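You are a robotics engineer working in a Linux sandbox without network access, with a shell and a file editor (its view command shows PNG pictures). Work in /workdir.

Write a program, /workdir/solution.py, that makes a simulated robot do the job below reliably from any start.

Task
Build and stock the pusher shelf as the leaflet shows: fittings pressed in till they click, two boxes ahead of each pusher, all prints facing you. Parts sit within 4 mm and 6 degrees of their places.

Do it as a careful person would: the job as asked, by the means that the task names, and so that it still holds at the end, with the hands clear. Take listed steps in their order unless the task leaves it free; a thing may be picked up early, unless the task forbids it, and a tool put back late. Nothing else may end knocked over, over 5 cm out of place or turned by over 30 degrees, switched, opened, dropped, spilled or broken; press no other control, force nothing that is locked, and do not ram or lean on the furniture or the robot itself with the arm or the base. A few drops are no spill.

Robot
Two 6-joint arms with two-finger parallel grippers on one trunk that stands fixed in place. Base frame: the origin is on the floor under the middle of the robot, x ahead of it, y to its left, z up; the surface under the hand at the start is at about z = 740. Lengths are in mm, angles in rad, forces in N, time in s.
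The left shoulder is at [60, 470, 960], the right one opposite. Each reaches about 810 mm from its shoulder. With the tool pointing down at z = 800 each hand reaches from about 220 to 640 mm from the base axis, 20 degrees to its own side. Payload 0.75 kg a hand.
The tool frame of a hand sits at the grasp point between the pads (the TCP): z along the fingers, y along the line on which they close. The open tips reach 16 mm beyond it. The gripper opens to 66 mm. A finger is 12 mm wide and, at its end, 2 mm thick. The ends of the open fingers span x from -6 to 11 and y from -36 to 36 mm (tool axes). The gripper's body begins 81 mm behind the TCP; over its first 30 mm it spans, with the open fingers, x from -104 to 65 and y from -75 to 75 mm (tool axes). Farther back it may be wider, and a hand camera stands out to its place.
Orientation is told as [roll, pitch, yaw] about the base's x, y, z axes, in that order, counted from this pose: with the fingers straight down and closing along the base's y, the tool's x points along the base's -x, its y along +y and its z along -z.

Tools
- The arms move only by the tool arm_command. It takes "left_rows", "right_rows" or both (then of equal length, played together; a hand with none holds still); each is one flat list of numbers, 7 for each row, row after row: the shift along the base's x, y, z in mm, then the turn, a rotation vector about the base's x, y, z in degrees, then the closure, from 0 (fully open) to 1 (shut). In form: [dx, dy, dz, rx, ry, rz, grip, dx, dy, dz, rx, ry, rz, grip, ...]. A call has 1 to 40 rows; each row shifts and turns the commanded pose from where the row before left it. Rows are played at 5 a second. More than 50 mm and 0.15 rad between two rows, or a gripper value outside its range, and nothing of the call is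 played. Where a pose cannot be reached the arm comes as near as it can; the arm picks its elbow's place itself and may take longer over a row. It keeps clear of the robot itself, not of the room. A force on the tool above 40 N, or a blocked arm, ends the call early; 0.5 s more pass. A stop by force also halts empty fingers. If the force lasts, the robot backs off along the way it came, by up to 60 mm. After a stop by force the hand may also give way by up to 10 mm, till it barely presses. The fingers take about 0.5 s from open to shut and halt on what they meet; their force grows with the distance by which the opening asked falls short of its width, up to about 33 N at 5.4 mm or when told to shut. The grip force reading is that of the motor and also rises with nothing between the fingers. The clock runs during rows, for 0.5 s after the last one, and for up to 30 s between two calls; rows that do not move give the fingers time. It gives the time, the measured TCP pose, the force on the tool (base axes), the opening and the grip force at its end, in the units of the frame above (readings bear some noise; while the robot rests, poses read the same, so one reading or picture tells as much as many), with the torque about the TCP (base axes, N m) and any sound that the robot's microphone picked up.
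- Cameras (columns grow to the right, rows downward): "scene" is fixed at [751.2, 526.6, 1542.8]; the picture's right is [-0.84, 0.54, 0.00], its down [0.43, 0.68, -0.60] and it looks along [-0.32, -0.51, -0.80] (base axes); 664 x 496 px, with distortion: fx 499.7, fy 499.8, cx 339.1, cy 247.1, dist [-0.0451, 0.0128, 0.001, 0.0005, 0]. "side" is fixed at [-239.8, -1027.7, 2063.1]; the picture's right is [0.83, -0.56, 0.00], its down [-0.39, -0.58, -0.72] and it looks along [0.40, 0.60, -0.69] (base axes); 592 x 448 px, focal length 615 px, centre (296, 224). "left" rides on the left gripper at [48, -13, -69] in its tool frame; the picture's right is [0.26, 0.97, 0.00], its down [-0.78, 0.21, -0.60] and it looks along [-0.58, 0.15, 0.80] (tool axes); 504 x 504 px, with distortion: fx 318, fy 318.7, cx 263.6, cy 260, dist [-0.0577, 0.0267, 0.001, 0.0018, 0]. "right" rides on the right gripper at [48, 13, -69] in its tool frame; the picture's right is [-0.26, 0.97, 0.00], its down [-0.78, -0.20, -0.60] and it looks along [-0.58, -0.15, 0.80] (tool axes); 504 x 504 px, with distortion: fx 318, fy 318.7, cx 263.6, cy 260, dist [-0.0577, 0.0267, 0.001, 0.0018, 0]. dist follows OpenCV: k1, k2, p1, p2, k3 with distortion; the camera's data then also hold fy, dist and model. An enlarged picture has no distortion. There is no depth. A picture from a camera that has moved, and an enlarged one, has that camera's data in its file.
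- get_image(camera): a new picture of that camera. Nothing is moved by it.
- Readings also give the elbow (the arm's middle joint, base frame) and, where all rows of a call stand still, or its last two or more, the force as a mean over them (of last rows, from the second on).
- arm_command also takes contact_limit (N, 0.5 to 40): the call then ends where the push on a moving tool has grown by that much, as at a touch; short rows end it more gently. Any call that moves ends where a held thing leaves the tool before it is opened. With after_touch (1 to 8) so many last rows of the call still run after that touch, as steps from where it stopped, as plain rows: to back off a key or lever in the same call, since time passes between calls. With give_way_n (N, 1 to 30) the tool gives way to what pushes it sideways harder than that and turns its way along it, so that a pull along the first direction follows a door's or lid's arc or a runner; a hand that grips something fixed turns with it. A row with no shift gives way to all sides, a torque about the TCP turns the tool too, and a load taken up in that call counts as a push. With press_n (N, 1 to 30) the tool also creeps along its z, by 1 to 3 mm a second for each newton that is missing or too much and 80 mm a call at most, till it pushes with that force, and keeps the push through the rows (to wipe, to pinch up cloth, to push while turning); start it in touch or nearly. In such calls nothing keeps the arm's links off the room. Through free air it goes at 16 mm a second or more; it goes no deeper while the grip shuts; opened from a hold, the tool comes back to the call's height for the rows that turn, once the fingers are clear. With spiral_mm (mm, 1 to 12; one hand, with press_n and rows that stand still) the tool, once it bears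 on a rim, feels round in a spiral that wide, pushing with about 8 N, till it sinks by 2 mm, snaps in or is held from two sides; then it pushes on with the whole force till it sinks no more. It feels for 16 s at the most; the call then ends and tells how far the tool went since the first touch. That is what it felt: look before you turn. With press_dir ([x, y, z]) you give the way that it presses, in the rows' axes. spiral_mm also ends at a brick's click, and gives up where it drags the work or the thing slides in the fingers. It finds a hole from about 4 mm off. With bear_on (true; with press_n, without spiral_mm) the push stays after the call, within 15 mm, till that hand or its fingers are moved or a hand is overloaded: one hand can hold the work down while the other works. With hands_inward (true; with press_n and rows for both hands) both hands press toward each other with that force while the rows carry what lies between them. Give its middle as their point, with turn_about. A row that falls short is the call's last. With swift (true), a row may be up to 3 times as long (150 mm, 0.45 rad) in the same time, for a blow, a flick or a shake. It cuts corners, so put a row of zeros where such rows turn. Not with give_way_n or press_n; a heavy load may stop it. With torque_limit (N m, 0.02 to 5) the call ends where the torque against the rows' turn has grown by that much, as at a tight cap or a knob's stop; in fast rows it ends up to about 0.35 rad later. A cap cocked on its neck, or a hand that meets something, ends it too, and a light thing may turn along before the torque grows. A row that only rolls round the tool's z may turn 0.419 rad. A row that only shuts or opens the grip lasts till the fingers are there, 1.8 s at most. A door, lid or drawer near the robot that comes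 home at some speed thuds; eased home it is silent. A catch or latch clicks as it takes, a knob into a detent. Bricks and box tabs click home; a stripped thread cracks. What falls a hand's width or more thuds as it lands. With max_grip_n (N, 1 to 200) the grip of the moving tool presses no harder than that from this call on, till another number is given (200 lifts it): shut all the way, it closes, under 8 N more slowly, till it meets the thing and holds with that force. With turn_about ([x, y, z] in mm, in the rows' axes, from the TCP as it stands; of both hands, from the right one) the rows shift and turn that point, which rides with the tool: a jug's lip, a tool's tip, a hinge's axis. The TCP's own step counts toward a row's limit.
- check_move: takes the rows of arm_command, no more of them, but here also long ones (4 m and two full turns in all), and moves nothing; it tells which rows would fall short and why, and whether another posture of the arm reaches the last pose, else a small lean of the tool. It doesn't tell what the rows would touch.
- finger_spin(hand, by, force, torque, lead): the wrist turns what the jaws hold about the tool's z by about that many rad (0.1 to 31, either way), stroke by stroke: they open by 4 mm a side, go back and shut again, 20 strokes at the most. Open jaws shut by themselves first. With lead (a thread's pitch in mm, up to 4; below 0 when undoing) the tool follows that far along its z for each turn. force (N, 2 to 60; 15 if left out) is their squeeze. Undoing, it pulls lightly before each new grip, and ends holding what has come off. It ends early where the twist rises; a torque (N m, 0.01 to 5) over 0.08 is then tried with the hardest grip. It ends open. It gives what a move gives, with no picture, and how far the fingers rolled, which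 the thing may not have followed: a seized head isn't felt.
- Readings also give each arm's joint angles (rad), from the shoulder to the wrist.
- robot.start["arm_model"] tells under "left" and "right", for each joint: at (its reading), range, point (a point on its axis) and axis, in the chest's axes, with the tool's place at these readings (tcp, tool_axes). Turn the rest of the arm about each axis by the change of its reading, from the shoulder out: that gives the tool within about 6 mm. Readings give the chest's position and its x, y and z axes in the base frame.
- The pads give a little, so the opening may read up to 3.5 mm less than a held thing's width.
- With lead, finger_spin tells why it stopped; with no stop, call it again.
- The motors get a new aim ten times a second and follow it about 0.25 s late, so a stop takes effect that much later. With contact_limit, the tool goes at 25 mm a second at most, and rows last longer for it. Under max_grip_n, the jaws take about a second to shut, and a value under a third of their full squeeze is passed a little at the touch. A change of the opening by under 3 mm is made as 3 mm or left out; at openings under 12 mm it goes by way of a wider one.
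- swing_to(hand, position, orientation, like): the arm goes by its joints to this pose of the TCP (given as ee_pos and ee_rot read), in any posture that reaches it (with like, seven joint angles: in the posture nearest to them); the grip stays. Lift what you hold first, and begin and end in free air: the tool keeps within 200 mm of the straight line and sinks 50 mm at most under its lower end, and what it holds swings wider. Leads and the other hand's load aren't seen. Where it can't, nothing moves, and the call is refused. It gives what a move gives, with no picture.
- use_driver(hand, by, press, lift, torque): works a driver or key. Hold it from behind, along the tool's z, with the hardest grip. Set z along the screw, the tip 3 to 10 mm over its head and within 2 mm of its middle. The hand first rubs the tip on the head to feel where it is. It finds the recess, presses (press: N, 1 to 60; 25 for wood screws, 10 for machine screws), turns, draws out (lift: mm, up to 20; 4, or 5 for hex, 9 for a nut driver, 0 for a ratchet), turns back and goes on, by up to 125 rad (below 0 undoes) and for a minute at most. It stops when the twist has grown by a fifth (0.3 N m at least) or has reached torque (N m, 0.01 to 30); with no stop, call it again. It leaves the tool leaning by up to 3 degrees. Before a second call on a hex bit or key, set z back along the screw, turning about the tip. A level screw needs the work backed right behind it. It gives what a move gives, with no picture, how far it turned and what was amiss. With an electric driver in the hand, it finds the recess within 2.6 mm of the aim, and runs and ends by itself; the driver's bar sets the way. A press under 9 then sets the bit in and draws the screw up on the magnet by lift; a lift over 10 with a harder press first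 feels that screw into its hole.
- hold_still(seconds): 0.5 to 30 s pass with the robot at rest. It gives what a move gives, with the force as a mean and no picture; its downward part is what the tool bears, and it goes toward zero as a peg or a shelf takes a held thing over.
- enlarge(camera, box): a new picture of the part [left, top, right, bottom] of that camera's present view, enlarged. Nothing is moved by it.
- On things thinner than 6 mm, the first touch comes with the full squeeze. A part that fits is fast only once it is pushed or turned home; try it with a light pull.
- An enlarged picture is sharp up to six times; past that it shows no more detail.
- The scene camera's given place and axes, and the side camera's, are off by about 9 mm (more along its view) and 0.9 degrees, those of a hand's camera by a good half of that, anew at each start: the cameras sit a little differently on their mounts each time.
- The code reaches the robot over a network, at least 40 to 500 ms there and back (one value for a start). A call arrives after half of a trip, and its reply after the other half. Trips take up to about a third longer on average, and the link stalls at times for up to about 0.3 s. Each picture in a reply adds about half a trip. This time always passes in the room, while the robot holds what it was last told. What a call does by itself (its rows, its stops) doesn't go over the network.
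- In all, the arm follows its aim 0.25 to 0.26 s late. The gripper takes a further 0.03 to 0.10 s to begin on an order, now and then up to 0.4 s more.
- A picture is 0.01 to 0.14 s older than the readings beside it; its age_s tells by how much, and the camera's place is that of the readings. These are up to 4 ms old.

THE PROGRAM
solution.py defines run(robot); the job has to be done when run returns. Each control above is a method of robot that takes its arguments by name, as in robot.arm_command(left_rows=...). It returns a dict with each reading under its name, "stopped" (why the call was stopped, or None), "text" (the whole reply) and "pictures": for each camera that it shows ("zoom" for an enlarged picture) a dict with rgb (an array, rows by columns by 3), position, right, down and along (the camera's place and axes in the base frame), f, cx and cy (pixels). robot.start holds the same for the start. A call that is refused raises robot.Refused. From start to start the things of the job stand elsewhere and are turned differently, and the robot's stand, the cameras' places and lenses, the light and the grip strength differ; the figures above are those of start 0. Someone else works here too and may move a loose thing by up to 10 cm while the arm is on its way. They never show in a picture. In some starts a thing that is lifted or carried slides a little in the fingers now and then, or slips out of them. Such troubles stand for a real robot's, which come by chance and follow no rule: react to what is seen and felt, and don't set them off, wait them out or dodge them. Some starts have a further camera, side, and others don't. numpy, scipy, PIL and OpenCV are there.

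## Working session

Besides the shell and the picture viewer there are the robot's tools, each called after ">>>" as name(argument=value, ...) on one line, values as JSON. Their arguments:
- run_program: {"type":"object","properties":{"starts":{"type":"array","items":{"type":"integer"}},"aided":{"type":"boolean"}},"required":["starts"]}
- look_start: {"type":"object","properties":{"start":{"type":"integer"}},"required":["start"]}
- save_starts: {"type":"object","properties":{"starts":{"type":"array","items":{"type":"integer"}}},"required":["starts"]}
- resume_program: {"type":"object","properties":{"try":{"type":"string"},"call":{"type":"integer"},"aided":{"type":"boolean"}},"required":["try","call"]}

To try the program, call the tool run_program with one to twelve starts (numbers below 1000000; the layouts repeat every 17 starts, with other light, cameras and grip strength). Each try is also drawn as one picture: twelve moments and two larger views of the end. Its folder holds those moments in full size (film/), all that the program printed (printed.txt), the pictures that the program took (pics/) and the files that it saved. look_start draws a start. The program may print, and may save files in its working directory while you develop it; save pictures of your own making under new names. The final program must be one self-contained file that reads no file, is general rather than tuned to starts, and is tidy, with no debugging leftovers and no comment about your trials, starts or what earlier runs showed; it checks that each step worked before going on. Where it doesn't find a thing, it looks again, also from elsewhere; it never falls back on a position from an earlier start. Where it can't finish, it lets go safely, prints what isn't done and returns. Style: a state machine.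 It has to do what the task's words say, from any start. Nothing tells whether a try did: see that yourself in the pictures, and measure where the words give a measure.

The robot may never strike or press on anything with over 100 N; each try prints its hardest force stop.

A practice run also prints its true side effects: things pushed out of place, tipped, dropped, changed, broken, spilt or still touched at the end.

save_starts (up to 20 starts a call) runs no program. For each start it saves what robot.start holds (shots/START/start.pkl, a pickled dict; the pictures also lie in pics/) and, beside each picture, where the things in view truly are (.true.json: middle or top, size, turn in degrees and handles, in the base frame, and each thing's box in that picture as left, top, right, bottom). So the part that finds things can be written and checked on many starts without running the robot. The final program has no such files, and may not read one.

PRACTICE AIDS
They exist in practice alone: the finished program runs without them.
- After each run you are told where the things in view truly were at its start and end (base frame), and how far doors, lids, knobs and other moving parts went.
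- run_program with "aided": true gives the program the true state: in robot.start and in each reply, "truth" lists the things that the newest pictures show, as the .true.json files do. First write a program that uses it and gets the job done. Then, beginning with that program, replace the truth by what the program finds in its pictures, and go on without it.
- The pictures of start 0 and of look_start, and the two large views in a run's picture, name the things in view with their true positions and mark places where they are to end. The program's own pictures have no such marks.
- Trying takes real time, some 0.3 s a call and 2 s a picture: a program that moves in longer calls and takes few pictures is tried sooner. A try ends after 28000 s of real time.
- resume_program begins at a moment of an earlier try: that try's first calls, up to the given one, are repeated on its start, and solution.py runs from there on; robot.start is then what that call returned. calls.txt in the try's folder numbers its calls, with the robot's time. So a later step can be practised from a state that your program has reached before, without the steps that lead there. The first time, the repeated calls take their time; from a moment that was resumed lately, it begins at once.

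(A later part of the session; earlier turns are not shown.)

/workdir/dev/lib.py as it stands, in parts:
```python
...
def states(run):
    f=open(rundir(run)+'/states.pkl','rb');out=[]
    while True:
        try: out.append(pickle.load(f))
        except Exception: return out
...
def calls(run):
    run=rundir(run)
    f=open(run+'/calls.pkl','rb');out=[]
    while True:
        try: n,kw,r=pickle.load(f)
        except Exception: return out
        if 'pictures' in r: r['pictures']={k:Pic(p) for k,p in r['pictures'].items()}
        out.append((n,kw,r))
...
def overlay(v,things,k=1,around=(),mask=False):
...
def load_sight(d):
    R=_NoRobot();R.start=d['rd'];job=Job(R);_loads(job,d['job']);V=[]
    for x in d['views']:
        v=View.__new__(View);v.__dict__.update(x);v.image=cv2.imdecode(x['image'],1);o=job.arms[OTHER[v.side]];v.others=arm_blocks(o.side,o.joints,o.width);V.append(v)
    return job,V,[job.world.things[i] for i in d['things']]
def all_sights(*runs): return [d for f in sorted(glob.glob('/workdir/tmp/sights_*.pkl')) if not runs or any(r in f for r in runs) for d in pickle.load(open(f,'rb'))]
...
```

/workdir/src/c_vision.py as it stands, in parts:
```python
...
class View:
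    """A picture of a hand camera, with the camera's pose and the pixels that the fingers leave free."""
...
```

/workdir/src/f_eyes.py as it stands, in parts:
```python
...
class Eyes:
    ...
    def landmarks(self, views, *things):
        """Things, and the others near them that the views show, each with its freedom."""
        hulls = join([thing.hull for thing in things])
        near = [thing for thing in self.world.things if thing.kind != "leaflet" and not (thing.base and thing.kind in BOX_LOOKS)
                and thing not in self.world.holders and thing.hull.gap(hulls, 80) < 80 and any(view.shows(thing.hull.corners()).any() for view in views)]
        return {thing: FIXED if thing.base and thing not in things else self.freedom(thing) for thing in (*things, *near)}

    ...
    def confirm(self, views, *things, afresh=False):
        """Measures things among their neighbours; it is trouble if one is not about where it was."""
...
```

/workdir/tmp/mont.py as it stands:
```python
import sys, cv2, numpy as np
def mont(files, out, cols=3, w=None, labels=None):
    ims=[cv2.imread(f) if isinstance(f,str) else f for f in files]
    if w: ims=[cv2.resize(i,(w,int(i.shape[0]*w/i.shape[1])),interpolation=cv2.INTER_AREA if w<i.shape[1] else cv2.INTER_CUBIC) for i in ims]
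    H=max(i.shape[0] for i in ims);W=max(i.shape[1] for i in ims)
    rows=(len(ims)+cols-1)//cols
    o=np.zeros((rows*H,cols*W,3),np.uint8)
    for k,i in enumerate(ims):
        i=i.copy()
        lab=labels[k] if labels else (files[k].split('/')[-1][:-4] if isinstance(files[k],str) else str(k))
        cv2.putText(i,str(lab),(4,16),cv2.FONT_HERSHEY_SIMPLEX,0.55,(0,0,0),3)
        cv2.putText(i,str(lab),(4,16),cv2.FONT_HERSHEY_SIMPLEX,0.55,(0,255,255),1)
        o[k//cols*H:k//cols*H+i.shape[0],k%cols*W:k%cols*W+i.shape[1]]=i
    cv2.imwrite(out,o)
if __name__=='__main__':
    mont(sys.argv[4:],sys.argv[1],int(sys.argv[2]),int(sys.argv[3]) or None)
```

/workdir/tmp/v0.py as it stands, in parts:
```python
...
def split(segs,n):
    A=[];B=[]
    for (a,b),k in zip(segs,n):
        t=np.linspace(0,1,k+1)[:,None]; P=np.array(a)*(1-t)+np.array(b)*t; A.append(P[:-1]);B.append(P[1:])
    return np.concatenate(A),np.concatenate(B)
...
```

```bash
cd /workdir; export OMP_NUM_THREADS=1 OPENBLAS_NUM_THREADS=1; cat > tmp/v2.py <<'EOF'
exec(open('/workdir/dev/tchroma.py').read().split('res=[]')[0])
rows=[]
for run,n in (('050_start67',352),('050_start69',452),('050_start73',1206)):
    d=[d for d in all_sights(run) if d['n']==n][0];row=[]
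    for f in(old,new):
        View.edges_near=f;job,V,T=load_sight(d)
        m=job.eyes.measure
        def mm(*a,**k): r=m(*a,**k);print(run,{t.kind:round(float(v),2) for t,v in r.items()});return r
        job.eyes.measure=mm
        job.eyes.confirm(V,*T,**d['kw'])
        v=V[-1] if n==1206 else V[0]
        row.append(cv2.resize(overlay(v,list(job.eyes.landmarks(V,*T)),1,[]),(504,504)))
    rows.append(np.vstack(row))
cv2.imwrite('/workdir/tmp/a.png',np.hstack(rows))
EOF
python3 tmp/v2.py
```

```text
050_start67 {'divider': 0.75, 'deck': 0.5, 'stand': 0.59, 'fence': 0.52, 'strip': 0.78, 'track': 0.45}
050_start67 {'divider': 0.6, 'deck': 0.47, 'stand': 0.62, 'fence': 0.41, 'strip': 0.82, 'track': 0.51}
050_start69 {'divider': 0.72}
050_start69 {'divider': 0.65}
050_start69 {'divider': 0.62}
050_start69 {'divider': 0.53}
050_start69 {'divider': 0.53}
050_start69 {'divider': 0.59}
050_start69 {'divider': 0.47}
050_start69 {'divider': 0.72, 'purple': 0.3, 'flag': 0.58, 'orange': 0.66}
050_start69 {'divider': 0.73}
050_start69 {'divider': 0.66}
050_start69 {'divider': 0.62}
050_start69 {'divider': 0.52}
050_start69 {'divider': 0.53}
050_start69 {'divider': 0.63}
050_start69 {'divider': 0.44}
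050_start69 {'divider': 0.66, 'purple': 0.49, 'flag': 0.5, 'orange': 0.8}
050_start73 {'deck': 0.55, 'strip': 0.73, 'stand': 0.42, 'fence': 0.17, 'divider': 0.04, 'track': 0.0}
050_start73 {'deck': 0.55, 'strip': 0.74, 'stand': 0.42, 'fence': 0.15, 'divider': 0.06, 'track': 0.0}
```

View /workdir/tmp/a.png

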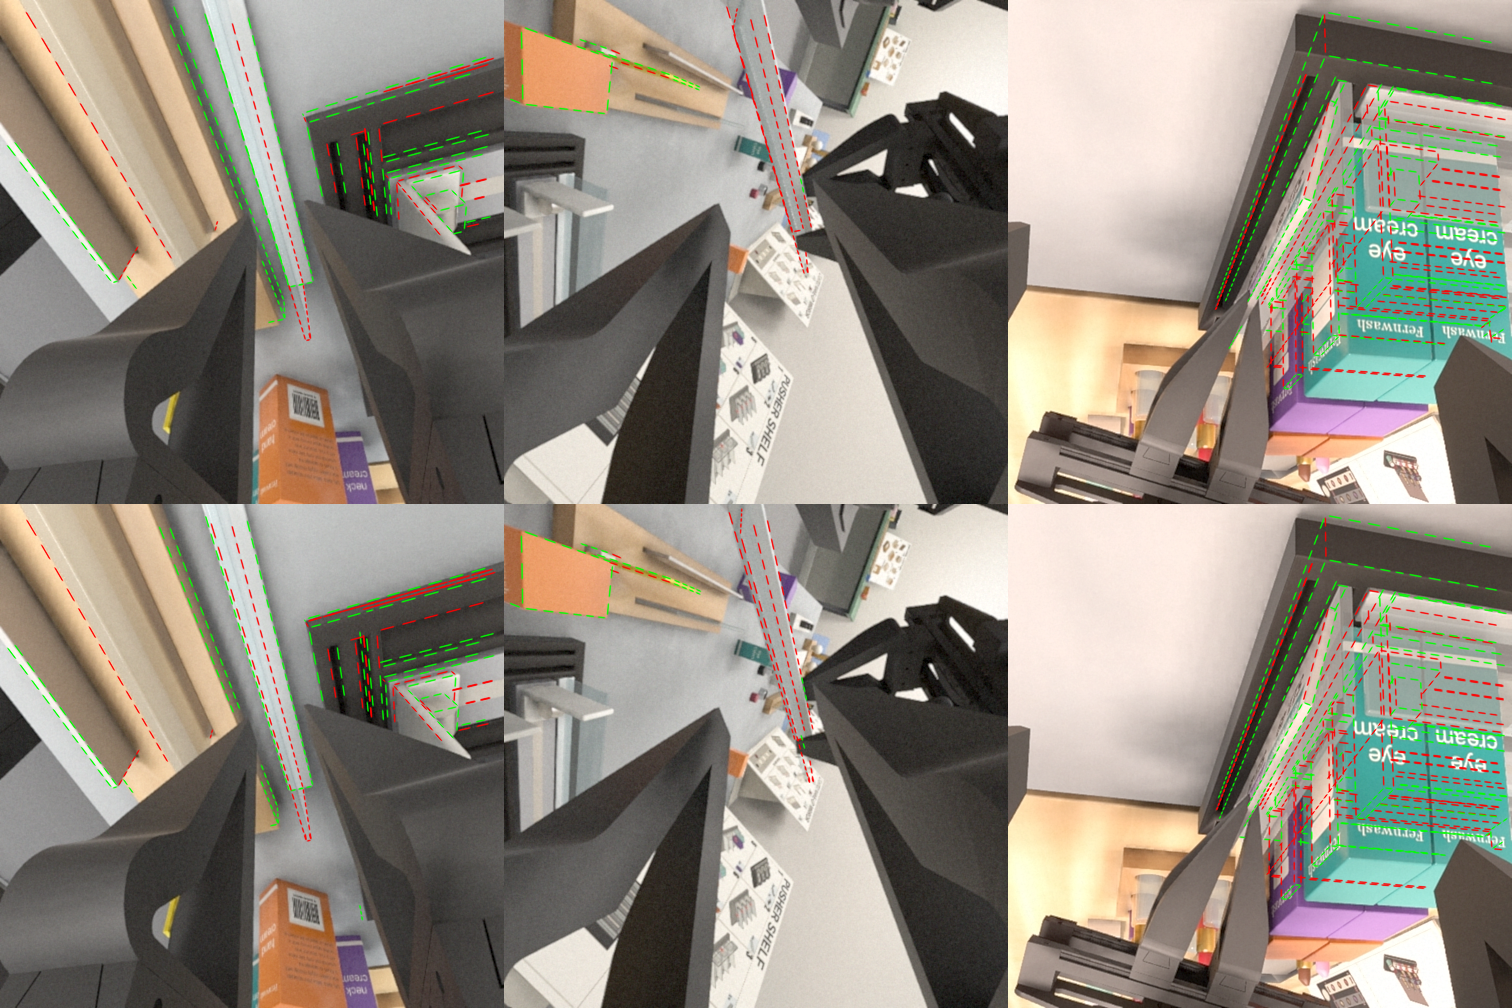

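```bash
cd /workdir; for r in runs/050_*; do echo "== $r $(tail -1 $r/log.txt)"; grep -n "TROUBLE" -B0 $r/log.txt | cut -c1-110; grep "not in its seat" $r/printed.txt; done; cat dev/brief.py
```

```text
== runs/050_start66 END 995 1815.6 cpu 202 MB 515
113:  TROUBLE in reach the track is not where it was
== runs/050_start67 END 1261 2233.9 cpu 287 MB 455
3:  TROUBLE in survey the stand and the boxes are not all to be seen
--
360:  TROUBLE in choose there is no way to go on with the divider 2
--
371:  TROUBLE in choose there is no way to go on with the divider 2
--
382:  TROUBLE in choose there is no way to go on with the divider 2
--
393:  TROUBLE in choose there is no way to go on with the divider 2
--
498:  TROUBLE in reach the teal has been moved
The divider 2 is not in its seat.
== runs/050_start68 END 915 1545.4 cpu 203 MB 460
252:  TROUBLE in drag the left arm cannot reach that far
--
254:  TROUBLE in recover the left arm cannot reach that far
== runs/050_start69 END 1093 1902.2 cpu 295 MB 521
651:  TROUBLE in fit_in the price strip does not go in
== runs/050_start70 END 962 1522.0 cpu 199 MB 678
== runs/050_start71 END 947 1596.5 cpu 202 MB 625
293:  TROUBLE in reach the fence has been moved
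== runs/050_start73 END 1300 2566.1 cpu 302 MB 468
62:  TROUBLE in reach the teal has been moved
--
291:  TROUBLE in pick the left hand has missed the divider
--
307:  TROUBLE in pick the left hand has missed the divider
--
322:  TROUBLE in pick the left hand has missed the divider
--
335:  TROUBLE in pick the left hand has missed the divider
--
349:  TROUBLE in pick the left hand has missed the divider
--
717:  TROUBLE in fit_in the price strip does not go in
--
754:  TROUBLE in fit_in the right arm was stopped: stopped in row 7 (right hand): the force on the tool passed
== runs/050_start74 END 1052 2014.0 cpu 214 MB 493
3:  TROUBLE in survey the stand and the boxes are not all to be seen
--
130:  TROUBLE in insert the track has left the right hand
--
295:  TROUBLE in pick the divider has left the left hand
The middle track is not in its seat.
== runs/050_start76 END 991 2191.8 cpu 407 MB 669
44:  TROUBLE in set_down the track has left the right hand
--
65:  TROUBLE in reach the purple is not where it was
--
287:  TROUBLE in slide_deck the deck does not come to its place
--
385:  TROUBLE in reach the right hand does not get down to the track
--
452:  TROUBLE in choose no track is known
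--
465:  TROUBLE in choose no track is known
--
479:  TROUBLE in choose no track is known
--
493:  TROUBLE in choose no track is known
--
507:  TROUBLE in choose no track is known
--
521:  TROUBLE in choose no track is known
--
535:  TROUBLE in choose no track is known
--
549:  TROUBLE in choose no track is known
== runs/050_start77 END 1038 1965.8 cpu 355 MB 516
431:  TROUBLE in reach the teal has been moved
--
440:  TROUBLE in reach the teal has been moved
--
450:  TROUBLE in choose no teal is known
--
458:  TROUBLE in choose no teal is known
--
466:  TROUBLE in choose no teal is known
--
480:  TROUBLE in reach the teal has been moved
--
493:  TROUBLE in reach the teal has been moved
--
501:  TROUBLE in reach the teal has been moved
--
509:  TROUBLE in reach the teal has been moved
--
520:  TROUBLE in choose no teal is known
--
527:  TROUBLE in choose no teal is known
--
541:  TROUBLE in reach the teal has been moved
== runs/050_start78 END 1024 2048.1 cpu 223 MB 716
424:  TROUBLE in reach the teal has been moved
== runs/050_start81 END 931 1676.8 cpu 203 MB 467
import sys,re
# brief.py RUN [from call] [to call] [level]
import glob
d=sorted(glob.glob(f'/workdir/runs/*{sys.argv[1]}'))[-1];a=int(sys.argv[2]) if len(sys.argv)>2 else 0;b=int(sys.argv[3]) if len(sys.argv)>3 else 1e9;lv=int(sys.argv[4]) if len(sys.argv)>4 else 0
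n=0;out=''
sq=lambda s:re.sub(r'\[ ','[',re.sub(r' +',' ',s.strip())).replace('-0. ','0 ').replace('. ',' ').replace('.]',']').replace(' ]',']')
for l in open(d+'/log.txt'):
    m=re.match(r'\[(\d+) t=|.*? (\d+) (measure|home_in|push|ease|take)',l)
    if m: n=int(m.group(1) or m.group(2))
    if not a<=n<=b: continue
    if l[0]=='[':
        w=l.split()
        if w[2] in('choose','step_done'): continue
        out+=('\n'+sq(re.sub(r'at \[.*?\] legs ','',l)).replace("'",'') if w[2]=='reach' else '\n'*(lv>0)+' %s:%s'%(w[0][1:],w[2]))
    elif 'TROUBLE in sight' in l: pass
    elif 'TROUBLE' in l: out+=' !!'+sq(l)[11:70]
    elif 'heard' in l: out+=' '+l.split()[-1].upper()
    elif l.startswith(('END','Trace','  File')) or 'Error' in l: out+='\n'+l.strip()
    elif lv>=1:
        if 'sight' in l: out+=' S'+sq(l)[6:]
        elif ' home_in' in l: out+=' h'+l.split()[2]+(sq(l[l.index('['):]) if lv>1 else '')
        elif ' push' in l: out+=' P%.0f@%.1f'%(float(l.split(']')[0].split()[-1]),float(l.replace(']','').split()[-1])-740)
        elif ' take' in l: out+=' '+sq(l)
        elif lv>=2 and 'measure' in l: out+='\n   '+sq(l)[:200]
print(out)
```

```bash
cd /workdir; sed -n 285,420p runs/050_start67/log.txt | cut -c1-190 | sed 's/  */ /g'
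```

```text
 525 take width 2.0 tip [361.2 -58.7 926.8]
[527 t=950] insert 
 try 54 [-1.8 -0.6 0. ] try 33 [-2.4 -1.4 0. ] try 30 [-0.2 -9. 0. ] try 35 [ -3. -10.2 0. ] try 54 [-1.7 13.2 0. ] try 36 [-1.9 -3.2 0. ] try 30 
[533 t=964] fit_in 
 537 home_in 3 moves left [0.8 0.4 0.7]
 539 measure de55 di77 di76 di68 di77 tr68 tr59 tr61 d=[0.8 0.9 0. 0. 0. 0.1] drift [ 3 1 1 7 3 -7] [ 1 1 1 10 11 0] hand [ 1.1 0.2 -0. -0.8 -1.1 0.1] 1.1s
 sight [ 0.5 -2. 7. 0.3 -1.2 0.5]
 540 home_in 1 moves left [0. 0.5 0.7]
 542 measure de54 di78 di75 di69 di76 tr68 tr60 tr63 d=[-0.1 -0.1 0. 0. 0. -0.1] drift [ 3 1 1 8 3 -6] [ 1 1 1 9 11 1] hand [ 1.1 0.2 0. -0.8 -1.1 0.1] 1.1s
 sight [ 0.2 -0. 7.4 0.8 -1. 0.5]
 544 push F [-0.4 -2. 10.4] tip [464.8 -49.8 782.6]
 545 push F [ 0.1 -1.9 13.2] tip [464.7 -50.2 782.4]
 546 push F [ 4.5 4.4 16.7] tip [464.8 -50.1 782.4]
 547 push F [ 4.7 3.7 21.9] tip [464.7 -50.3 782.3]
 548 push F [ 7. 5.6 26.6] tip [464.5 -50.5 782.2]
 549 ease F [ 2.3 5.2 -0.8] tip [464.9 -49.8 782.8]
 551 measure de55 di78 di73 di71 di76 tr68 tr65 tr61 d=[ 0.3 -0.3 0. 0. 0. -0. ] drift [ 3 1 2 8 4 -8] [ 0 0 1 10 10 0] hand [ 1. 0.2 -0.1 -0.6 -1.2 0. ] 1.0s
 sight [-0.8 0.2 1.9 1.1 -0.6 0. ]
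 553 push F [ 8.4 -2.6 13.7] tip [464.5 -50.4 781.9]
 554 push F [ 6.7 -4.4 15.6] tip [464.5 -50.3 781.7]
 555 push F [10.6 0. 23.1] tip [464.6 -50.1 781.7]
 556 push F [ 9.8 -3.9 25.3] tip [464.5 -50.2 781.6]
 557 ease F [ 6.1 -1.5 11.9] tip [464.5 -50.1 781.9]
 559 measure de56 di83 di72 di77 di75 tr67 tr60 tr63 d=[ 0.8 0.4 0. 0. 0. -0.1] drift [ 2 0 1 7 3 -7] [ 0 1 1 8 8 -1] hand [ 1.3 0.3 -0.4 0.2 1.4 -0.5] 0.9s
 sight [-0.8 -0.7 1.6 1.3 -0.7 0.2]
[562 t=1024] press_home 
 567 home_in 2 moves left [-11.9 -4.2 -14.6]
 569 push F [1.9 1.6 2. ] tip [498.8 -43.4 802.1]
 570 push F [0.1 0.2 1. ] tip [494.7 -47.2 792.9]
 571 push F [-0.5 -0.5 1.1] tip [489.2 -52.3 782.2]
 572 push F [1.4 0.9 1.4] tip [485.1 -56.7 772.9]
 573 push F [-1.3 -2.4 1.3] tip [480.6 -61.1 763.6]
 574 push F [2.5 3.2 7.4] tip [480.6 -61. 763.2]
 575 push F [ 3.9 5. 10.1] tip [480.5 -61.1 763.2]
 576 push F [ 6.4 6.2 15.1] tip [480.3 -61.2 763.1]
 577 ease F [-0.6 -1.3 -1.3] tip [485.3 -57.4 768.6]
[578 t=1051] check 
 583 measure de36 di37 di61 di26 di27 tr22 tr27 tr22 d=[ 0. -2.2 0. 0. 0. 1. ] drift [ 1 -6 -3 0 -3 -2] [ -2 -13 -6 -4 18 -1] 1.3s
 try 56 [-17.5 7.5 0. ] try 38 [-18.1 4.8 0. ] try 46 [-18.8 -6.5 0. ] try 55 [-14.5 -1.7 0. ] try 40 [ -7.7 -20.1 0. ] try 30 [ -7.9 -11.3 0.
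 sight [-0.1 1.7 4.9 2.1 3.2 -0.6]
[583 t=1059] press_home 
 589 home_in 2 moves left [-0.5 -3.5 -6.5]
 591 push F [ 1.2 -0.3 2.3] tip [480.3 -44.3 800.2]
 592 push F [1.1 0.2 1.4] tip [475.2 -49.3 790.5]
 593 push F [0.7 0.1 1.6] tip [471.1 -53.5 781.8]
 594 push F [-1.3 -0.3 2. ] tip [467.5 -57.1 773.1]
 595 push F [0.5 0.8 2. ] tip [464.2 -60.7 765.7]
 596 push F [1.5 1.1 8.1] tip [463.4 -61.5 764.2]
 597 push F [ 2.3 2.2 12.1] tip [463.4 -61.5 764.1]
 598 push F [ 3.5 2.8 16.6] tip [463.4 -61.5 764. ]
 599 ease F [-1.7 -3.1 -1.2] tip [462.4 -61.9 767.5]
[600 t=1097] check 
 605 measure de39 di57 st78 fl39 di62 di58 di65 tr42 tr37 tr39 d=[-0.6 5.7 0. 0. 0. -0.3] drift [-1 1 4 4 -5 -4] [ 0 1 3 6 3 -3] 1.4s
 try 39 [0.1 0.2 0. ] try 23 [0. 0. 0.] try 25 [0. 0. 0.] try 30 [ 7.2 -13.2 0. ] try 40 [-3.8 10. 0. ] try 18 [0. 0. 0.] try 38 [7.5 1.5 0. ] tr
 sight [ 2.3 -5.1 3.5 1.8 -13.3 -1.7]
[605 t=1104] press_home 
 608 home_in 0 moves left [ 0.1 -0.9 -2.1]
 610 push F [2.3 1.6 7.5] tip [483.8 -24. 801.2]
 612 push F [ 1.2 1.9 13.4] tip [483.6 -26.1 801.4]
 613 push F [ 6.4 8.1 16.7] tip [483.6 -26.4 801.3]
 614 push F [ 3.8 4.5 21.2] tip [483.5 -26.5 801.2]
 615 push F [ 7.3 9.5 24.6] tip [483.5 -26.4 801.1]
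 616 push F [ 8.2 10.8 29. ] tip [483.4 -26.4 801. ]
 617 push F [ 6.4 9.2 32.1] tip [483.3 -26.4 801. ]
 618 ease F [-4.4 -5. -0.2] tip [483.4 -25. 801.7]
[619 t=1140] check 
 624 measure de62 di81 di74 di81 di79 tr67 tr65 tr64 d=[ 0. -0.1 0. 0. 0. 0.1] drift [ 0 -4 9 15 -6 -16] [ -2 -4 5 18 13 -13] 1.4s
 sight [ 3.2 3.5 4.2 1.7 -15.9 -2. ]
[624 t=1145] check 
 628 measure de59 di86 di74 di80 di83 tr65 tr63 tr65 d=[-0.3 -0.8 0. 0. 0. -0.1] drift [ -2 -2 5 16 1 -16] [ 2 -3 7 16 3 -10] 1.4s
 sight [ 3.1 3.4 4.1 1.8 -15.6 -2. ]
[628 t=1150] check 
 632 measure de62 di82 di69 di79 di79 tr68 tr68 tr67 d=[-0.8 -0. 0. 0. 0. 0.1] drift [ -3 -1 4 14 2 -15] [-1 -2 3 14 14 -7] 1.5s
 sight [ 3.2 3.2 4.1 1.7 -15.6 -1.9]
[632 t=1155] choose 
 TROUBLE in choose there is no way to go on with the divider 2
[632 t=1155] recover 
[632 t=1155] search 
 try 56 [-0.6 -2.5 0. ] try 69 [ 2.1 -3.7 0. ] try 69 [ 2.2 -0.4 0. ] 662 measure pu76 te69 d=[-2.6 0.4 0. 0. 0. 1.2] drift [ 1 3 2 -3 2 10] [ 1 3 2 -3 2 1
 662 measure or78 te71 st63 fe40 d=[ 0.4 -0.5 -0. 0. 0. -0.5] drift [ 1 5 1 -2 1 11] [ 1 5 1 -2 1 11] [ 1 5 1 -2 1 11] [ 1 5 1 -2 1 11] 0.2s
 662 measure te70 pu61 or76 st59 fe49 st57 d=[-0.8 -0.6 0. 0. 0. -0.1] drift [ 4 7 0 -2 2 10] [ 4 7 0 -2 2 10] [ 4 7 0 -2 2 10] [ 0 0 -2 -1 -6 -8] 0.4s
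 662 measure or66 de55 te62 st75 fl51 di62 di62 pu70 tr61 d=[-3. -2.6 0. 0. 0. 0.2] drift [ 2 -3 4 -3 1 4] [ 2 -3 4 -3 1 4] [ 2 -3 4 -3 1 4] [ 1 1 0 6 5 -2] 1.3s
 662 measure te63 or71 pu65 d=[ 1.2 0.8 0. 0. 0. -0.1] drift [ 0 1 2 -2 0 4] [ 0 1 2 -2 0 4] [ 0 1 2 -2 0 4] 0.2s
 662 measure di70 de60 st58 fe60 fl51 di63 di65 tr67 tr62 tr65 d=[ 0. -2.3 -0.5 3.6 -0.3 0.2] drift [ 0 0 1 -1 4 -1] [ 0 0 1 -1 4 -1] [2 2 1 6 2 0] [2 2 1 6 2 0] 1.5s
 662 measure pu58 de57 or71 te62 d=[ 0.5 0.5 0. 0. 0. -0.1] drift [ 0 -1 2 -1 -1 5] [ 0 -1 2 -1 -1 5] [ 0 -1 2 -1 -1 5] [ 0 -1 2 -1 -1 5] 0.7s
[662 t=1207] choose 
 TROUBLE in choose there is no way to go on with the divider 2
[662 t=1207] recover 
[662 t=1207] search 
 try 57 [-1.5 -0.3 0. ] try 65 [2.8 0. 0. ] try 65 [ 2.5 -0.5 0. ] 692 measure pu74 te77 d=[0.3 2.5 0. 0. 0. 0.4] drift [ 0 1 1 -3 3 8] [ 0 1 1 -3 3 8] [-1 -1
 692 measure or77 te72 st59 fe54 d=[ 1.5 1.3 0. 0. 0. -0.2] drift [ 1 5 -1 -4 2 11] [ 1 5 -1 -4 2 11] [ 1 5 -1 -4 2 11] [ 1 5 -1 -4 2 11] 0.2s
 692 measure te78 pu70 or79 st63 fe31 st56 d=[-2.3 -0.2 0. 0. 0. 0.6] drift [-1 -1 -1 0 8 0] [-1 -1 -1 0 8 0] [ 0 -1 -1 1 1 -5] 0.3s
 692 measure or73 de55 te68 st68 fl49 di68 di59 pu69 tr59 d=[-1.4 -1.7 0. 0. 0. 0.1] drift [ 0 -2 5 -4 2 3] [ 0 -2 5 -4 2 3] [ 3 4 1 4 -3 -1] [ 3 4 1 4 -3 -1] 1.3s
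 692 measure te67 or70 pu70 d=[0.9 2.2 0. 0. 0. 0.4] drift [-1 0 1 -1 1 0] [-1 0 1 -1 1 0] 0.1s
 692 measure di68 de60 st74 fe42 fl30 di60 di66 tr65 tr66 tr69 d=[ 0.5 2.4 0.2 -0.3 0.6 0.3] drift [ 1 1 3 1 -3 0] [-2 0 0 8 7 1] [-2 0 0 8 7 1] [ 1 1 3 1 -3 0] 1.5s
 692 measure pu65 de59 or78 te64 d=[ 0.8 0.7 0. 0. 0. -0.4] drift [ 0 -1 3 0 -3 5] [ 0 -1 3 0 -3 5] [ 0 -1 3 0 -3 5] [ 0 -1 3 0 -3 5] 0.6s
[692 t=1263] choose 
 TROUBLE in choose there is no way to go on with the divider 2
[692 t=1263] recover 
[692 t=1263] search 
 try 59 [-5.1 -1. 0. ] try 67 [ 3.4 -3.8 0. ] try 67 [ 6.8 -5.4 0. ] try 67 [ 5.5 -33.2 0. ] 722 measure pu76 te67 d=[1.9 0.8 0. 0. 0. 0.6] drift [ 0 2 1 -
 722 measure or79 te66 st66 fe45 d=[ 1.4 -0.8 0. 0. 0. -0.2] drift [ 3 4 -1 -2 1 11] [ 3 4 -1 -2 1 11] [ 3 4 -1 -2 1 11] [ -1 -1 -2 -4 -5 -11] 0.3s
 722 measure te67 pu68 or65 st66 fe54 st72 d=[-0.8 2.8 0. 0. 0. -0.2] drift [ 0 0 0 -5 3 1] [ 0 0 0 -5 3 1] [-1 -1 0 1 1 -6] 0.3s
 722 measure or68 de59 te72 st73 fl65 di63 di60 pu61 tr61 d=[-2.7 -1.7 0. 0. 0. -0.3] drift [ 2 -4 11 -1 -2 4] [ 2 -4 11 -1 -2 4] [-1 1 0 2 4 -3] [ 2 -4 11 -1 -2 4] 1.4s
 722 measure te69 or78 pu68 d=[ 3.4 -0.1 0. 0. 0. -0.3] drift [ 1 -1 1 -5 -1 -2] [ 1 -1 1 -5 -1 -2] [-1 1 1 1 2 1] 0.2s
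 722 measure di67 de55 st51 fe16 di61 di71 tr64 tr61 tr63 d=[-1.2 -2.1 0.5 0.5 -0.3 -0.3] drift [-1 0 2 3 5 -3] [3 2 3 6 4 1] [-1 0 2 3 5 -3] [3 2 3 6 4 1] 1.5s
 722 measure pu64 de58 or75 te65 d=[-3.6 1.3 0. 0. 0. 0.3] drift [ 3 -1 4 1 3 5] [ 3 -1 4 1 3 5] [ 3 -1 4 1 3 5] [ 0 1 0 1 4 -4] 0.7s
[722 t=1320] choose 
 TROUBLE in choose there is no way to go on with the divider 2
[722 t=1320] recover 
[722 t=1320] search 
 try 54 [ 1.2 -0.4 0. ] try 69 [3.8 0.5 0. ] try 69 [ 0.1 -0.6 0. ] try 65 [ -0. -30.3 0. ] 752 measure pu66 te64 d=[ 0.6 -1. 0. 0. 0. 0.7] drift [ 0 3 
 752 measure or81 te63 st53 fe55 d=[ 2.2 -2.5 0. 0. 0. -0.5] drift [ 0 4 -1 -1 -1 12] [ 0 4 -1 -1 -1 12] [ 0 4 -1 -1 -1 12] [ 0 4 -1 -1 -1 12] 0.2s
 752 measure te65 pu59 or74 st52 fe60 st76 d=[-2.6 -2.4 0. 0. 0. 0.6] drift [ 4 3 0 2 1 11] [ 4 3 0 2 1 11] [ 0 0 -2 1 -3 -10] 0.3s
 752 measure or73 de58 te68 st73 fl61 di60 di64 pu69 tr59 d=[ 2.3 -2.6 0. 0. 0. -1.1] drift [ 3 -5 9 -5 -3 6] [ 3 -5 9 -5 -3 6] [ 3 -5 9 -5 -3 6] [ 3 -5 9 -5 -3 6] 1.3s
 752 measure te72 or72 pu79 d=[ 0.3 1.5 0. 0. 0. -0.7] drift [ 0 2 1 -1 0 2] [ 0 2 1 -1 0 2] [ 0 1 0 0 2 -1] 0.2s
 752 measure di65 de57 st64 fe66 fl54 di63 di57 tr61 tr59 tr63 d=[ 0.8 1.2 -0.2 6. -0.6 0.3] drift [ 3 0 2 -3 0 0] [2 0 2 5 6 4] [2 0 2 5 6 4] [ 3 0 2 -3 0 0] 1.4s
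 752 measure pu63 de57 or75 te58 d=[ 1. -1.4 0. 0. 0. -0.1] drift [ 2 -1 1 -5 2 6] [ 2 -1 1 -5 2 6] [ 2 -1 1 -5 2 6] [ 2 -1 1 -5 2 6] 0.6s
[752 t=1378] choose 
[752 t=1378] reach divider divider 2 score 28 at [475.9 -43.2 768.5] legs [('right', 2.4, 23)]
 try 78 [ 1.8 -1. 1.9] try 68 [-3. -1.2 3.6] try 72 [-0.2 -0.5 4.1] 755 measure di77 de61 st65 fe31 fl53 di76 di74 tr71 tr80 tr68 d=[ 0.3 1.3 -0.3 0.3 0.1 -0.2] dri
 758 measure di80 de56 st30 fe10 di78 di79 tr73 tr71 tr78 d=[ 0. -0.2 -0.4 -0.2 -0.2 0. ] drift [ 0 2 1 2 -4 2] 0.4s
 758 home_in 0 moves left [ 1.3 -1. 0.4]
 759 home_in 0 moves left [ 1.2 -0.4 1. ]
[759 t=1399] pick 
 760 take width 2.0 tip [477.4 -38.1 784.5]
[761 t=1402] insert 
 try 53 [-0.9 1.1 0. ] try 32 [-2.5 -0.4 0. ] try 32 [ 0.2 -8.7 0. ] try 38 [-5.8 -3.4 0. ] try 53 [-1.1 14.8 0. ] try 35 [-2.2 -2.6 0. ] try 31 [-1
[765 t=1407] fit_in 
 768 home_in 2 moves left [-0.8 0.1 -1.1]
 770 measure de54 di71 fe0 di43 di71 di84 tr75 tr64 tr69 d=[0.4 1.1 0. 0. 0. 0.1] drift [ 3 1 3 5 -8 -11] [-3 -1 1 10 13 -1] hand [ 2.8 -0.1 1.1 -0.2 -1.8 0.1] 1.0s
 sight [ 0.2 -0.8 8.4 -0.2 1. -0. ]
 772 push F [ 0. -1.6 5.5] tip [471.7 -40.1 781.6]
 773 push F [ 0.8 -0.4 10.6] tip [471.8 -40.2 781.4]
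 heard snap
 774 push F [ 7.2 6.6 12.3] tip [471.5 -39.6 780.5]
```

```bash
cd /workdir; cat dev/raw.py; python3 dev/raw.py 050_start67 560 571 | cut -c1-400
```

```text
exec(open('/workdir/dev/lib.py').read())
C=calls(sys.argv[1]);n0=C[0][1].get('n',0);np.set_printoptions(precision=1)
for i in range(int(sys.argv[2]),min(int(sys.argv[3])+1,n0+len(C))):
    n,kw,r=C[i-n0]
    if n!='arm_command': print(i,n,kw.get('camera'));continue
    s='left' if 'left_rows' in kw else 'right';rows=np.array(kw[s+'_rows']).reshape(-1,7)
    print(i,s[0],len(rows),rows[:,:6].sum(0),'g%.2f'%rows[-1,6],'pos',np.array(r[s+'_ee_pos']),'F',np.array(r[s+'_contact_force']),'w',r[s+'_width'],(r['stopped'] or '')[:70],r.get('heard') or '',{k:v for k,v in kw.items() if 'rows' not in k} or '')
560 r 1 [0. 0. 0. 0. 0. 0.] g0.90 pos [449.4 -30.  790.7] F [6.3 1.4 6. ] w 8.2   
561 r 6 [-21.8   7.1  20.1  -0.4   0.6   1.2] g0.90 pos [433.  -30.2 792.6] F [11.6  4.7 -3.3] w 7.9   
562 r 5 [-0.7 -1.7 26.7 -1.   0.6 -0.2] g0.90 pos [417.8 -28.1 811.9] F [ 2.9 -0.5 -3.4] w 7.8   
563 r 1 [0. 0. 0. 0. 0. 0.] g1.00 pos [417.6 -29.2 812.8] F [ 2.6 -2.5 -0.1] w 2.2   
564 r 14 [ 62.7 -13.5  23.1  35.7  11.8 -72.1] g1.00 pos [444.1 -24.  823.8] F [ 0.  -0.2 -2. ] w 0.0 stopped in row 8 (right hand): the held thing left the tool; the comma  
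565 r 13 [ 62.9 -16.6  18.5  14.    4.2 -30. ] g1.00 pos [503.1 -37.8 844.2] F [-6.2 -6.1  0.3] w 0.0   
566 r 3 [-9.9  2.7 -7.9 -0.8  0.4  1.9] g1.00 pos [499.3 -37.6 839.2] F [-0.7 -1.8 -0.2] w 0.0   
567 r 3 [ 0.4  3.5 14.6  0.8 -1.4  0.7] g1.00 pos [498.7 -36.6 839. ] F [ 4.9  4.5 -1.6] w 0.0   
568 r 9 [ -4.4  -0.7 -31.8  -1.1   0.9   0.7] g1.00 pos [496.  -35.2 822.9] F [1.3 1.1 1.3] w 0.0   
569 r 4 [ -3.9  -4.3 -10.2  -1.2   1.1  -0. ] g1.00 pos [492.8 -38.2 815.2] F [1.9 1.6 2. ] w 0.0   
570 r 4 [-3.9 -4.3 -9.9 -1.2  1.1 -0. ] g1.00 pos [489.2 -41.9 806. ] F [0.1 0.2 1. ] w 0.0   
571 r 4 [-3.9 -4.3 -9.5 -1.1  1.  -0. ] g1.00 pos [484.3 -47.  795.2] F [-0.5 -0.5  1.1] w 0.0   
```

```bash
cd /workdir; export OMP_NUM_THREADS=1; python3 dev/raw.py 050_start67 548 559 | cut -c1-330; cat > tmp/v3.py <<'EOF'
exec(open('/workdir/dev/lib.py').read())
import os
for d in sorted(glob.glob('/workdir/runs/04[5-9]_*')+glob.glob('/workdir/runs/05*_*')):
    run=os.path.basename(d)
    if not os.path.exists(d+'/calls.pkl'): continue
    C=calls(run);n0=C[0][1].get('n',0);S=[(s[0],s[1]) for s in states(run)];log=open(d+'/log.txt').read()
    for i,(n,kw,r) in enumerate(C):
        if n!='arm_command': continue
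        s='left' if 'left_rows' in kw else 'right'
        st=[x for x in S if x[0]<i+n0][-1][1];nx=[x for x in S if x[0]==i+n0]
        if 'left the tool' in (r['stopped'] or ''): print(run,i+n0,st,'LEFT w',r[s+'_width'],'g%.2f'%kw[s+'_rows'][-1],[x[1] for x in nx])
        if 'spiral_mm' in kw:
            F=[c[2][s+'_contact_force'][2] for c in C[i:i+8] if c[0]=='arm_command']
            print(run,i+n0,st,'spiral F',np.round(F),(r['stopped'] or '')[:100],r.get('heard'))
EOF
python3 tmp/v3.py
```

```text
548 r 4 [-4.3 -3.9 -8.8 -0.9  1.1 -0.3] g1.00 pos [463.4 -37.7 799.3] F [ 7.   5.6 26.6] w 1.9   
549 r 8 [24.  20.5 57.2  5.6 -6.1  0.7] g1.00 pos [463.6 -37.  800. ] F [ 2.3  5.2 -0.8] w 1.8   
550 get_image right
551 enlarge left
552 r 1 [0. 0. 0. 0. 0. 0.] g1.00 pos [461.1 -36.4 800.4] F [ 4.9 -4.3 10.6] w 1.9   {'press_n': 10, 'spiral_mm': 4, 'press_dir': [0, 0, -1]}
553 r 4 [-3.9 -3.7 -9.7 -0.9  1.1 -0.3] g1.00 pos [461.3 -36.3 799.9] F [ 8.4 -2.6 13.7] w 1.8   
554 r 4 [-4.  -3.7 -9.5 -0.9  1.1 -0.3] g1.00 pos [461.4 -36.2 799.7] F [ 6.7 -4.4 15.6] w 1.8   
555 r 4 [-4.1 -3.9 -9.4 -0.9  1.1 -0.3] g1.00 pos [461.5 -36.1 799.6] F [10.6  0.  23.1] w 1.8   
556 r 4 [-4.2 -4.  -9.2 -0.9  1.1 -0.3] g1.00 pos [461.5 -36.2 799.5] F [ 9.8 -3.9 25.3] w 1.8   
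557 r 6 [16.6 15.5 37.   3.2 -4.4  1.3] g1.00 pos [461.5 -36.  799.8] F [ 6.1 -1.5 11.9] w 1.8   
558 get_image right
559 enlarge left
045_start1 240 fit_in spiral F [ 6. 10. 15. 20. 24.  9.]  None
045_start1 269 fit_in spiral F [ 9. 14. 19. 23. 29. 11.]  None
045_start1 300 fit_in spiral F [ 7. 12. 16. 18. 26.  7.]  None
045_start1 356 fit_in spiral F [10. 13. 17. 23. 27. 12.]  None
045_start1 383 fit_in spiral F [ 5.  9. 14. 19. 23. 28.  5.]  None
045_start1 414 fit_in spiral F [ 9. 14. 18. 22. 28. 10.]  None
045_start13 156 fit_in spiral F [ 8. 14. 17. 20. 24. 28. 32. 36.]  None
045_start2 222 fit_in spiral F [ 6. 11. 14. 17. 22. 27.  6.]  None
045_start2 252 fit_in spiral F [ 6.  9. 14. 17. 23. 24.  5.]  None
045_start2 349 fit_in spiral F [ 8. 14. 18. 25.  8.  2.]  None
045_start2 627 fit_in spiral F [ 9. 14. 16. 18. 12.  2. -4. -2.]  None
045_start2 943 fit_in spiral F [10. 16. 11. -2. -0. -0.]  None
045_start2 979 fit_in spiral F [10. 15. 11. -4. -0. -1.]  None
045_start2 1003 fit_in spiral F [10. 15. 10.  4. -5. -4.]  None
045_start2 1046 fit_in spiral F [ 6.  7. 10. 14. 16. 19. -9. -2.] stopped in row 1 (right hand): it sank and bears again, or is held from two sides; the commanded pos None
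045_start3 97 slide_deck LEFT w 0.0 g1.00 ['recover']
045_start3 118 slide_deck LEFT w 0.0 g1.00 ['recover']
045_start3 143 slide_deck LEFT w 0.0 g1.00 ['recover']
045_start3 165 slide_deck LEFT w 0.0 g1.00 ['recover']
045_start3 189 slide_deck LEFT w 0.0 g1.00 ['recover']
045_start3 209 slide_deck LEFT w 0.0 g1.00 ['recover']
045_start3 230 slide_deck LEFT w 0.0 g1.00 ['recover']
045_start6 466 fit_in spiral F [ 9. 14. 18. 22. 25.  7.]  None
045_start6 838 fit_in spiral F [10. 15. 10. -3. -0. -1.]  None
045_start6 867 fit_in spiral F [ 2.  5.  6.  9. 12. -5.] stopped in row 1 (right hand): it sank and bears again, or is held from two sides; the commanded pos None
045_start6 899 fit_in spiral F [ 8. 13.  8. -4. -2.  1.]  None
045_start6 951 fit_in spiral F [ 4. 10. 11. 20.  4. -3.]  None
045_start6 1037 fit_in spiral F [ 8. 14. 19. 22. 28.  8.]  None
046_start19 74 pick LEFT w 0.0 g1.00 ['recover']
046_start19 141 slide_deck LEFT w 0.0 g1.00 ['recover']
046_start19 187 slide_deck LEFT w 0.0 g1.00 ['recover']
046_start19 590 fit_in spiral F [10. 14. 19. 24. 26. 10.]  None
046_start26 466 pick LEFT w 0.0 g1.00 ['recover']
046_start27 182 slide_deck LEFT w 0.0 g1.00 ['recover']
046_start27 214 slide_deck LEFT w 0.0 g1.00 ['recover']
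046_start27 242 slide_deck LEFT w 0.0 g1.00 ['recover']
046_start27 270 slide_deck LEFT w 0.0 g1.00 ['recover']
046_start27 298 slide_deck LEFT w 0.0 g1.00 ['recover']
046_start27 326 slide_deck LEFT w 0.0 g1.00 ['recover']
046_start31 181 slide_deck LEFT w 0.0 g1.00 ['recover']
046_start31 210 slide_deck LEFT w 0.0 g1.00 ['recover']
046_start31 466 fit_in spiral F [ 4. -3.  0.  2. -1.  1.]  None
046_start32 557 fit_in spiral F [11. 18. 19. 25. 12. -4.]  None
046_start32 598 fit_in spiral F [10. 12. 15. 20. 25.  8.]  None
046_start32 643 fit_in spiral F [ 3.  5.  8. 13. 16. 18. 25. -3.] stopped in row 1 (right hand): it sank and bears again, or is held from two sides; the commanded pos None
046_start32 1039 fit_in spiral F [ 3.  6. 10. 12. 17. 20. 21. 28.] stopped in row 1 (right hand): it sank and bears again, or is held from two sides; the commanded pos snap
048_start51 229 fit_in spiral F [ 8.  6.  0. -2. -2. -2.]  None
048_start52 351 hand_over LEFT w 0.0 g1.00 ['recover']
048_start52 592 fit_in spiral F [ 2.  5. 11. 12. 16. 19. 24. 27.] stopped in row 1 (right hand): it sank and bears again, or is held from two sides; the commanded pos snap
048_start54 97 slide_deck LEFT w 0.0 g1.00 []
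048_start54 115 slide_deck LEFT w 0.0 g1.00 []
048_start54 136 slide_deck LEFT w 0.0 g1.00 []
048_start54 155 slide_deck LEFT w 0.0 g1.00 []
048_start54 173 slide_deck LEFT w 0.0 g1.00 []
048_start54 195 slide_deck LEFT w 0.0 g1.00 []
048_start54 216 slide_deck LEFT w 0.0 g1.00 []
048_start54 285 pick LEFT w 0.0 g1.00 ['recover']
048_start54 502 fit_in spiral F [ 7. 11. 15. 19. 24. 20.  7. -1.]  None
048_start54 696 fit_in spiral F [ 7. 11. 16. 21. 24. 30. 10.]  None
048_start54 726 fit_in spiral F [ 8. 11. 16. 19. 24. 30.  8.]  None
048_start54 905 insert LEFT w 0.0 g1.00 ['recover']
048_start55 927 fit_in spiral F [ 5.  4. 10. 14. 18. 21. 24. -8.] stopped in row 1 (right hand): it sank and bears again, or is held from two sides; the commanded pos snap
048_start58 161 slide_deck LEFT w 0.0 g1.00 []
048_start58 263 fit_in spiral F [13. 11. -0. -3. -3. -2.]  None
048_start58 906 fit_in spiral F [ 6.  6.  9. 12. 17. -8. -3. -3.] stopped in row 1 (right hand): it sank and bears again, or is held from two sides; the commanded pos None
048_start59 196 slide_deck LEFT w 0.0 g1.00 []
048_start59 246 slide_deck LEFT w 0.0 g1.00 []
048_start59 266 slide_deck LEFT w 0.0 g1.00 []
048_start59 285 slide_deck LEFT w 0.0 g1.00 []
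048_start59 356 slide_deck LEFT w 0.0 g1.00 []
048_start59 425 slide_deck LEFT w 0.0 g1.00 []
048_start59 503 slide_deck LEFT w 0.0 g1.00 []
048_start59 543 slide_deck LEFT w 0.0 g1.00 []
048_start62 113 slide_deck LEFT w 0.0 g1.00 []
048_start62 135 slide_deck LEFT w 0.0 g1.00 []
048_start62 156 slide_deck LEFT w 0.0 g1.00 []
048_start62 175 slide_deck LEFT w 0.0 g1.00 []
048_start62 194 slide_deck LEFT w 0.0 g1.00 []
048_start62 215 slide_deck LEFT w 0.0 g1.00 []
048_start62 234 slide_deck LEFT w 0.0 g1.00 []
048_start62 274 slide_deck LEFT w 0.0 g1.00 []
048_start62 297 slide_deck LEFT w 0.0 g1.00 []
048_start62 320 slide_deck LEFT w 0.0 g1.00 []
048_start62 373 slide_deck LEFT w 0.0 g1.00 []
048_start62 436 fit_in spiral F [11. 11. 12. -1. -2. -3.]  None
048_start62 520 fit_in spiral F [ 5. 11.  7.  5. -2. -3.]  None
048_start63 160 slide_deck LEFT w 0.0 g1.00 []
048_start63 201 slide_deck LEFT w 0.0 g1.00 []
048_start63 220 slide_deck LEFT w 0.0 g1.00 []
048_start63 247 slide_deck LEFT w 0.0 g1.00 []
048_start63 325 insert LEFT w 0.0 g1.00 ['recover']
048_start63 557 pick LEFT w 0.0 g1.00 ['recover']
048_start65 157 slide_deck LEFT w 0.0 g1.00 []
048_start65 235 slide_deck LEFT w 0.0 g1.00 []
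048_start65 254 slide_deck LEFT w 0.0 g1.00 []
048_start65 990 fit_in spiral F [ 7. 16.  9. 13. 22. 11.]  None
048_start65 1085 fit_in spiral F [ 4.  7. 11. 14. 18. 20. 26. -8.] stopped in row 1 (right hand): it sank and bears again, or is held from two sides; the commanded pos snap
049_start63 160 slide_deck LEFT w 0.0 g1.00 []
049_start63 181 slide_deck LEFT w 0.0 g1.00 []
050_start67 387 fit_in spiral F [ 5. 10. 13. 16. 20. 22. 25.  7.]  None
050_start67 552 fit_in spiral F [11. 14. 16. 23. 25. 12.]  None
050_start67 564 press_home LEFT w 0.0 g1.00 []
050_start67 1251 fit_in spiral F [ 4.  6.  8. 14. 16. -8. -3. -2.] stopped in row 1 (right hand): it sank and bears again, or is held from two sides; the commanded pos None
050_start69 1082 fit_in spiral F [ 3.  6. 10. 11. 16. 18. -8. -0.] stopped in row 1 (right hand): it sank and bears again, or is held from two sides; the commanded pos None
050_start71 101 slide_deck LEFT w 0.0 g1.00 []
050_start71 218 fit_in spiral F [ 4.  8.  5.  6. -2. -2.]  None
050_start73 241 slide_deck LEFT w 0.0 g1.00 []
050_start73 1289 fit_in spiral F [ 6.  7.  9. 12. 15. 19. -8.  0.] stopped in row 1 (right hand): it sank and bears again, or is held from two sides; the commanded pos None
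050_start74 197 slide_deck LEFT w 0.0 g1.00 []
050_start74 271 insert LEFT w 0.0 g1.00 ['recover']
050_start74 511 pick LEFT w 0.0 g1.00 ['recover']
050_start74 1039 fit_in spiral F [ 4.  5. 10. 15. 18. 20. 24. 26.] stopped in row 1 (right hand): it sank and bears again, or is held from two sides; the commanded pos snap
050_start76 93 set_down LEFT w 0.0 g1.00 ['recover']
050_start76 435 slide_deck LEFT w 0.0 g1.00 []
050_start76 456 slide_deck LEFT w 0.0 g1.00 []
050_start76 552 slide_deck LEFT w 0.0 g1.00 []
050_start76 571 slide_deck LEFT w 0.0 g1.00 []
050_start76 595 slide_deck LEFT w 0.0 g1.00 []
050_start76 621 slide_deck LEFT w 0.0 g1.00 []
050_start77 198 slide_deck LEFT w 0.0 g1.00 []
050_start78 163 slide_deck LEFT w 0.0 g1.00 []
050_start81 236 fit_in spiral F [12. 12. 10. -2. -3. -2.]  None
050_start81 921 fit_in spiral F [ 6.  6. 11. 14. 16. -4. -2. -3.] stopped in row 1 (right hand): it sank and bears again, or is held from two sides; the commanded pos None
052_start89 194 set_down LEFT w 0.0 g1.00 ['recover']
```

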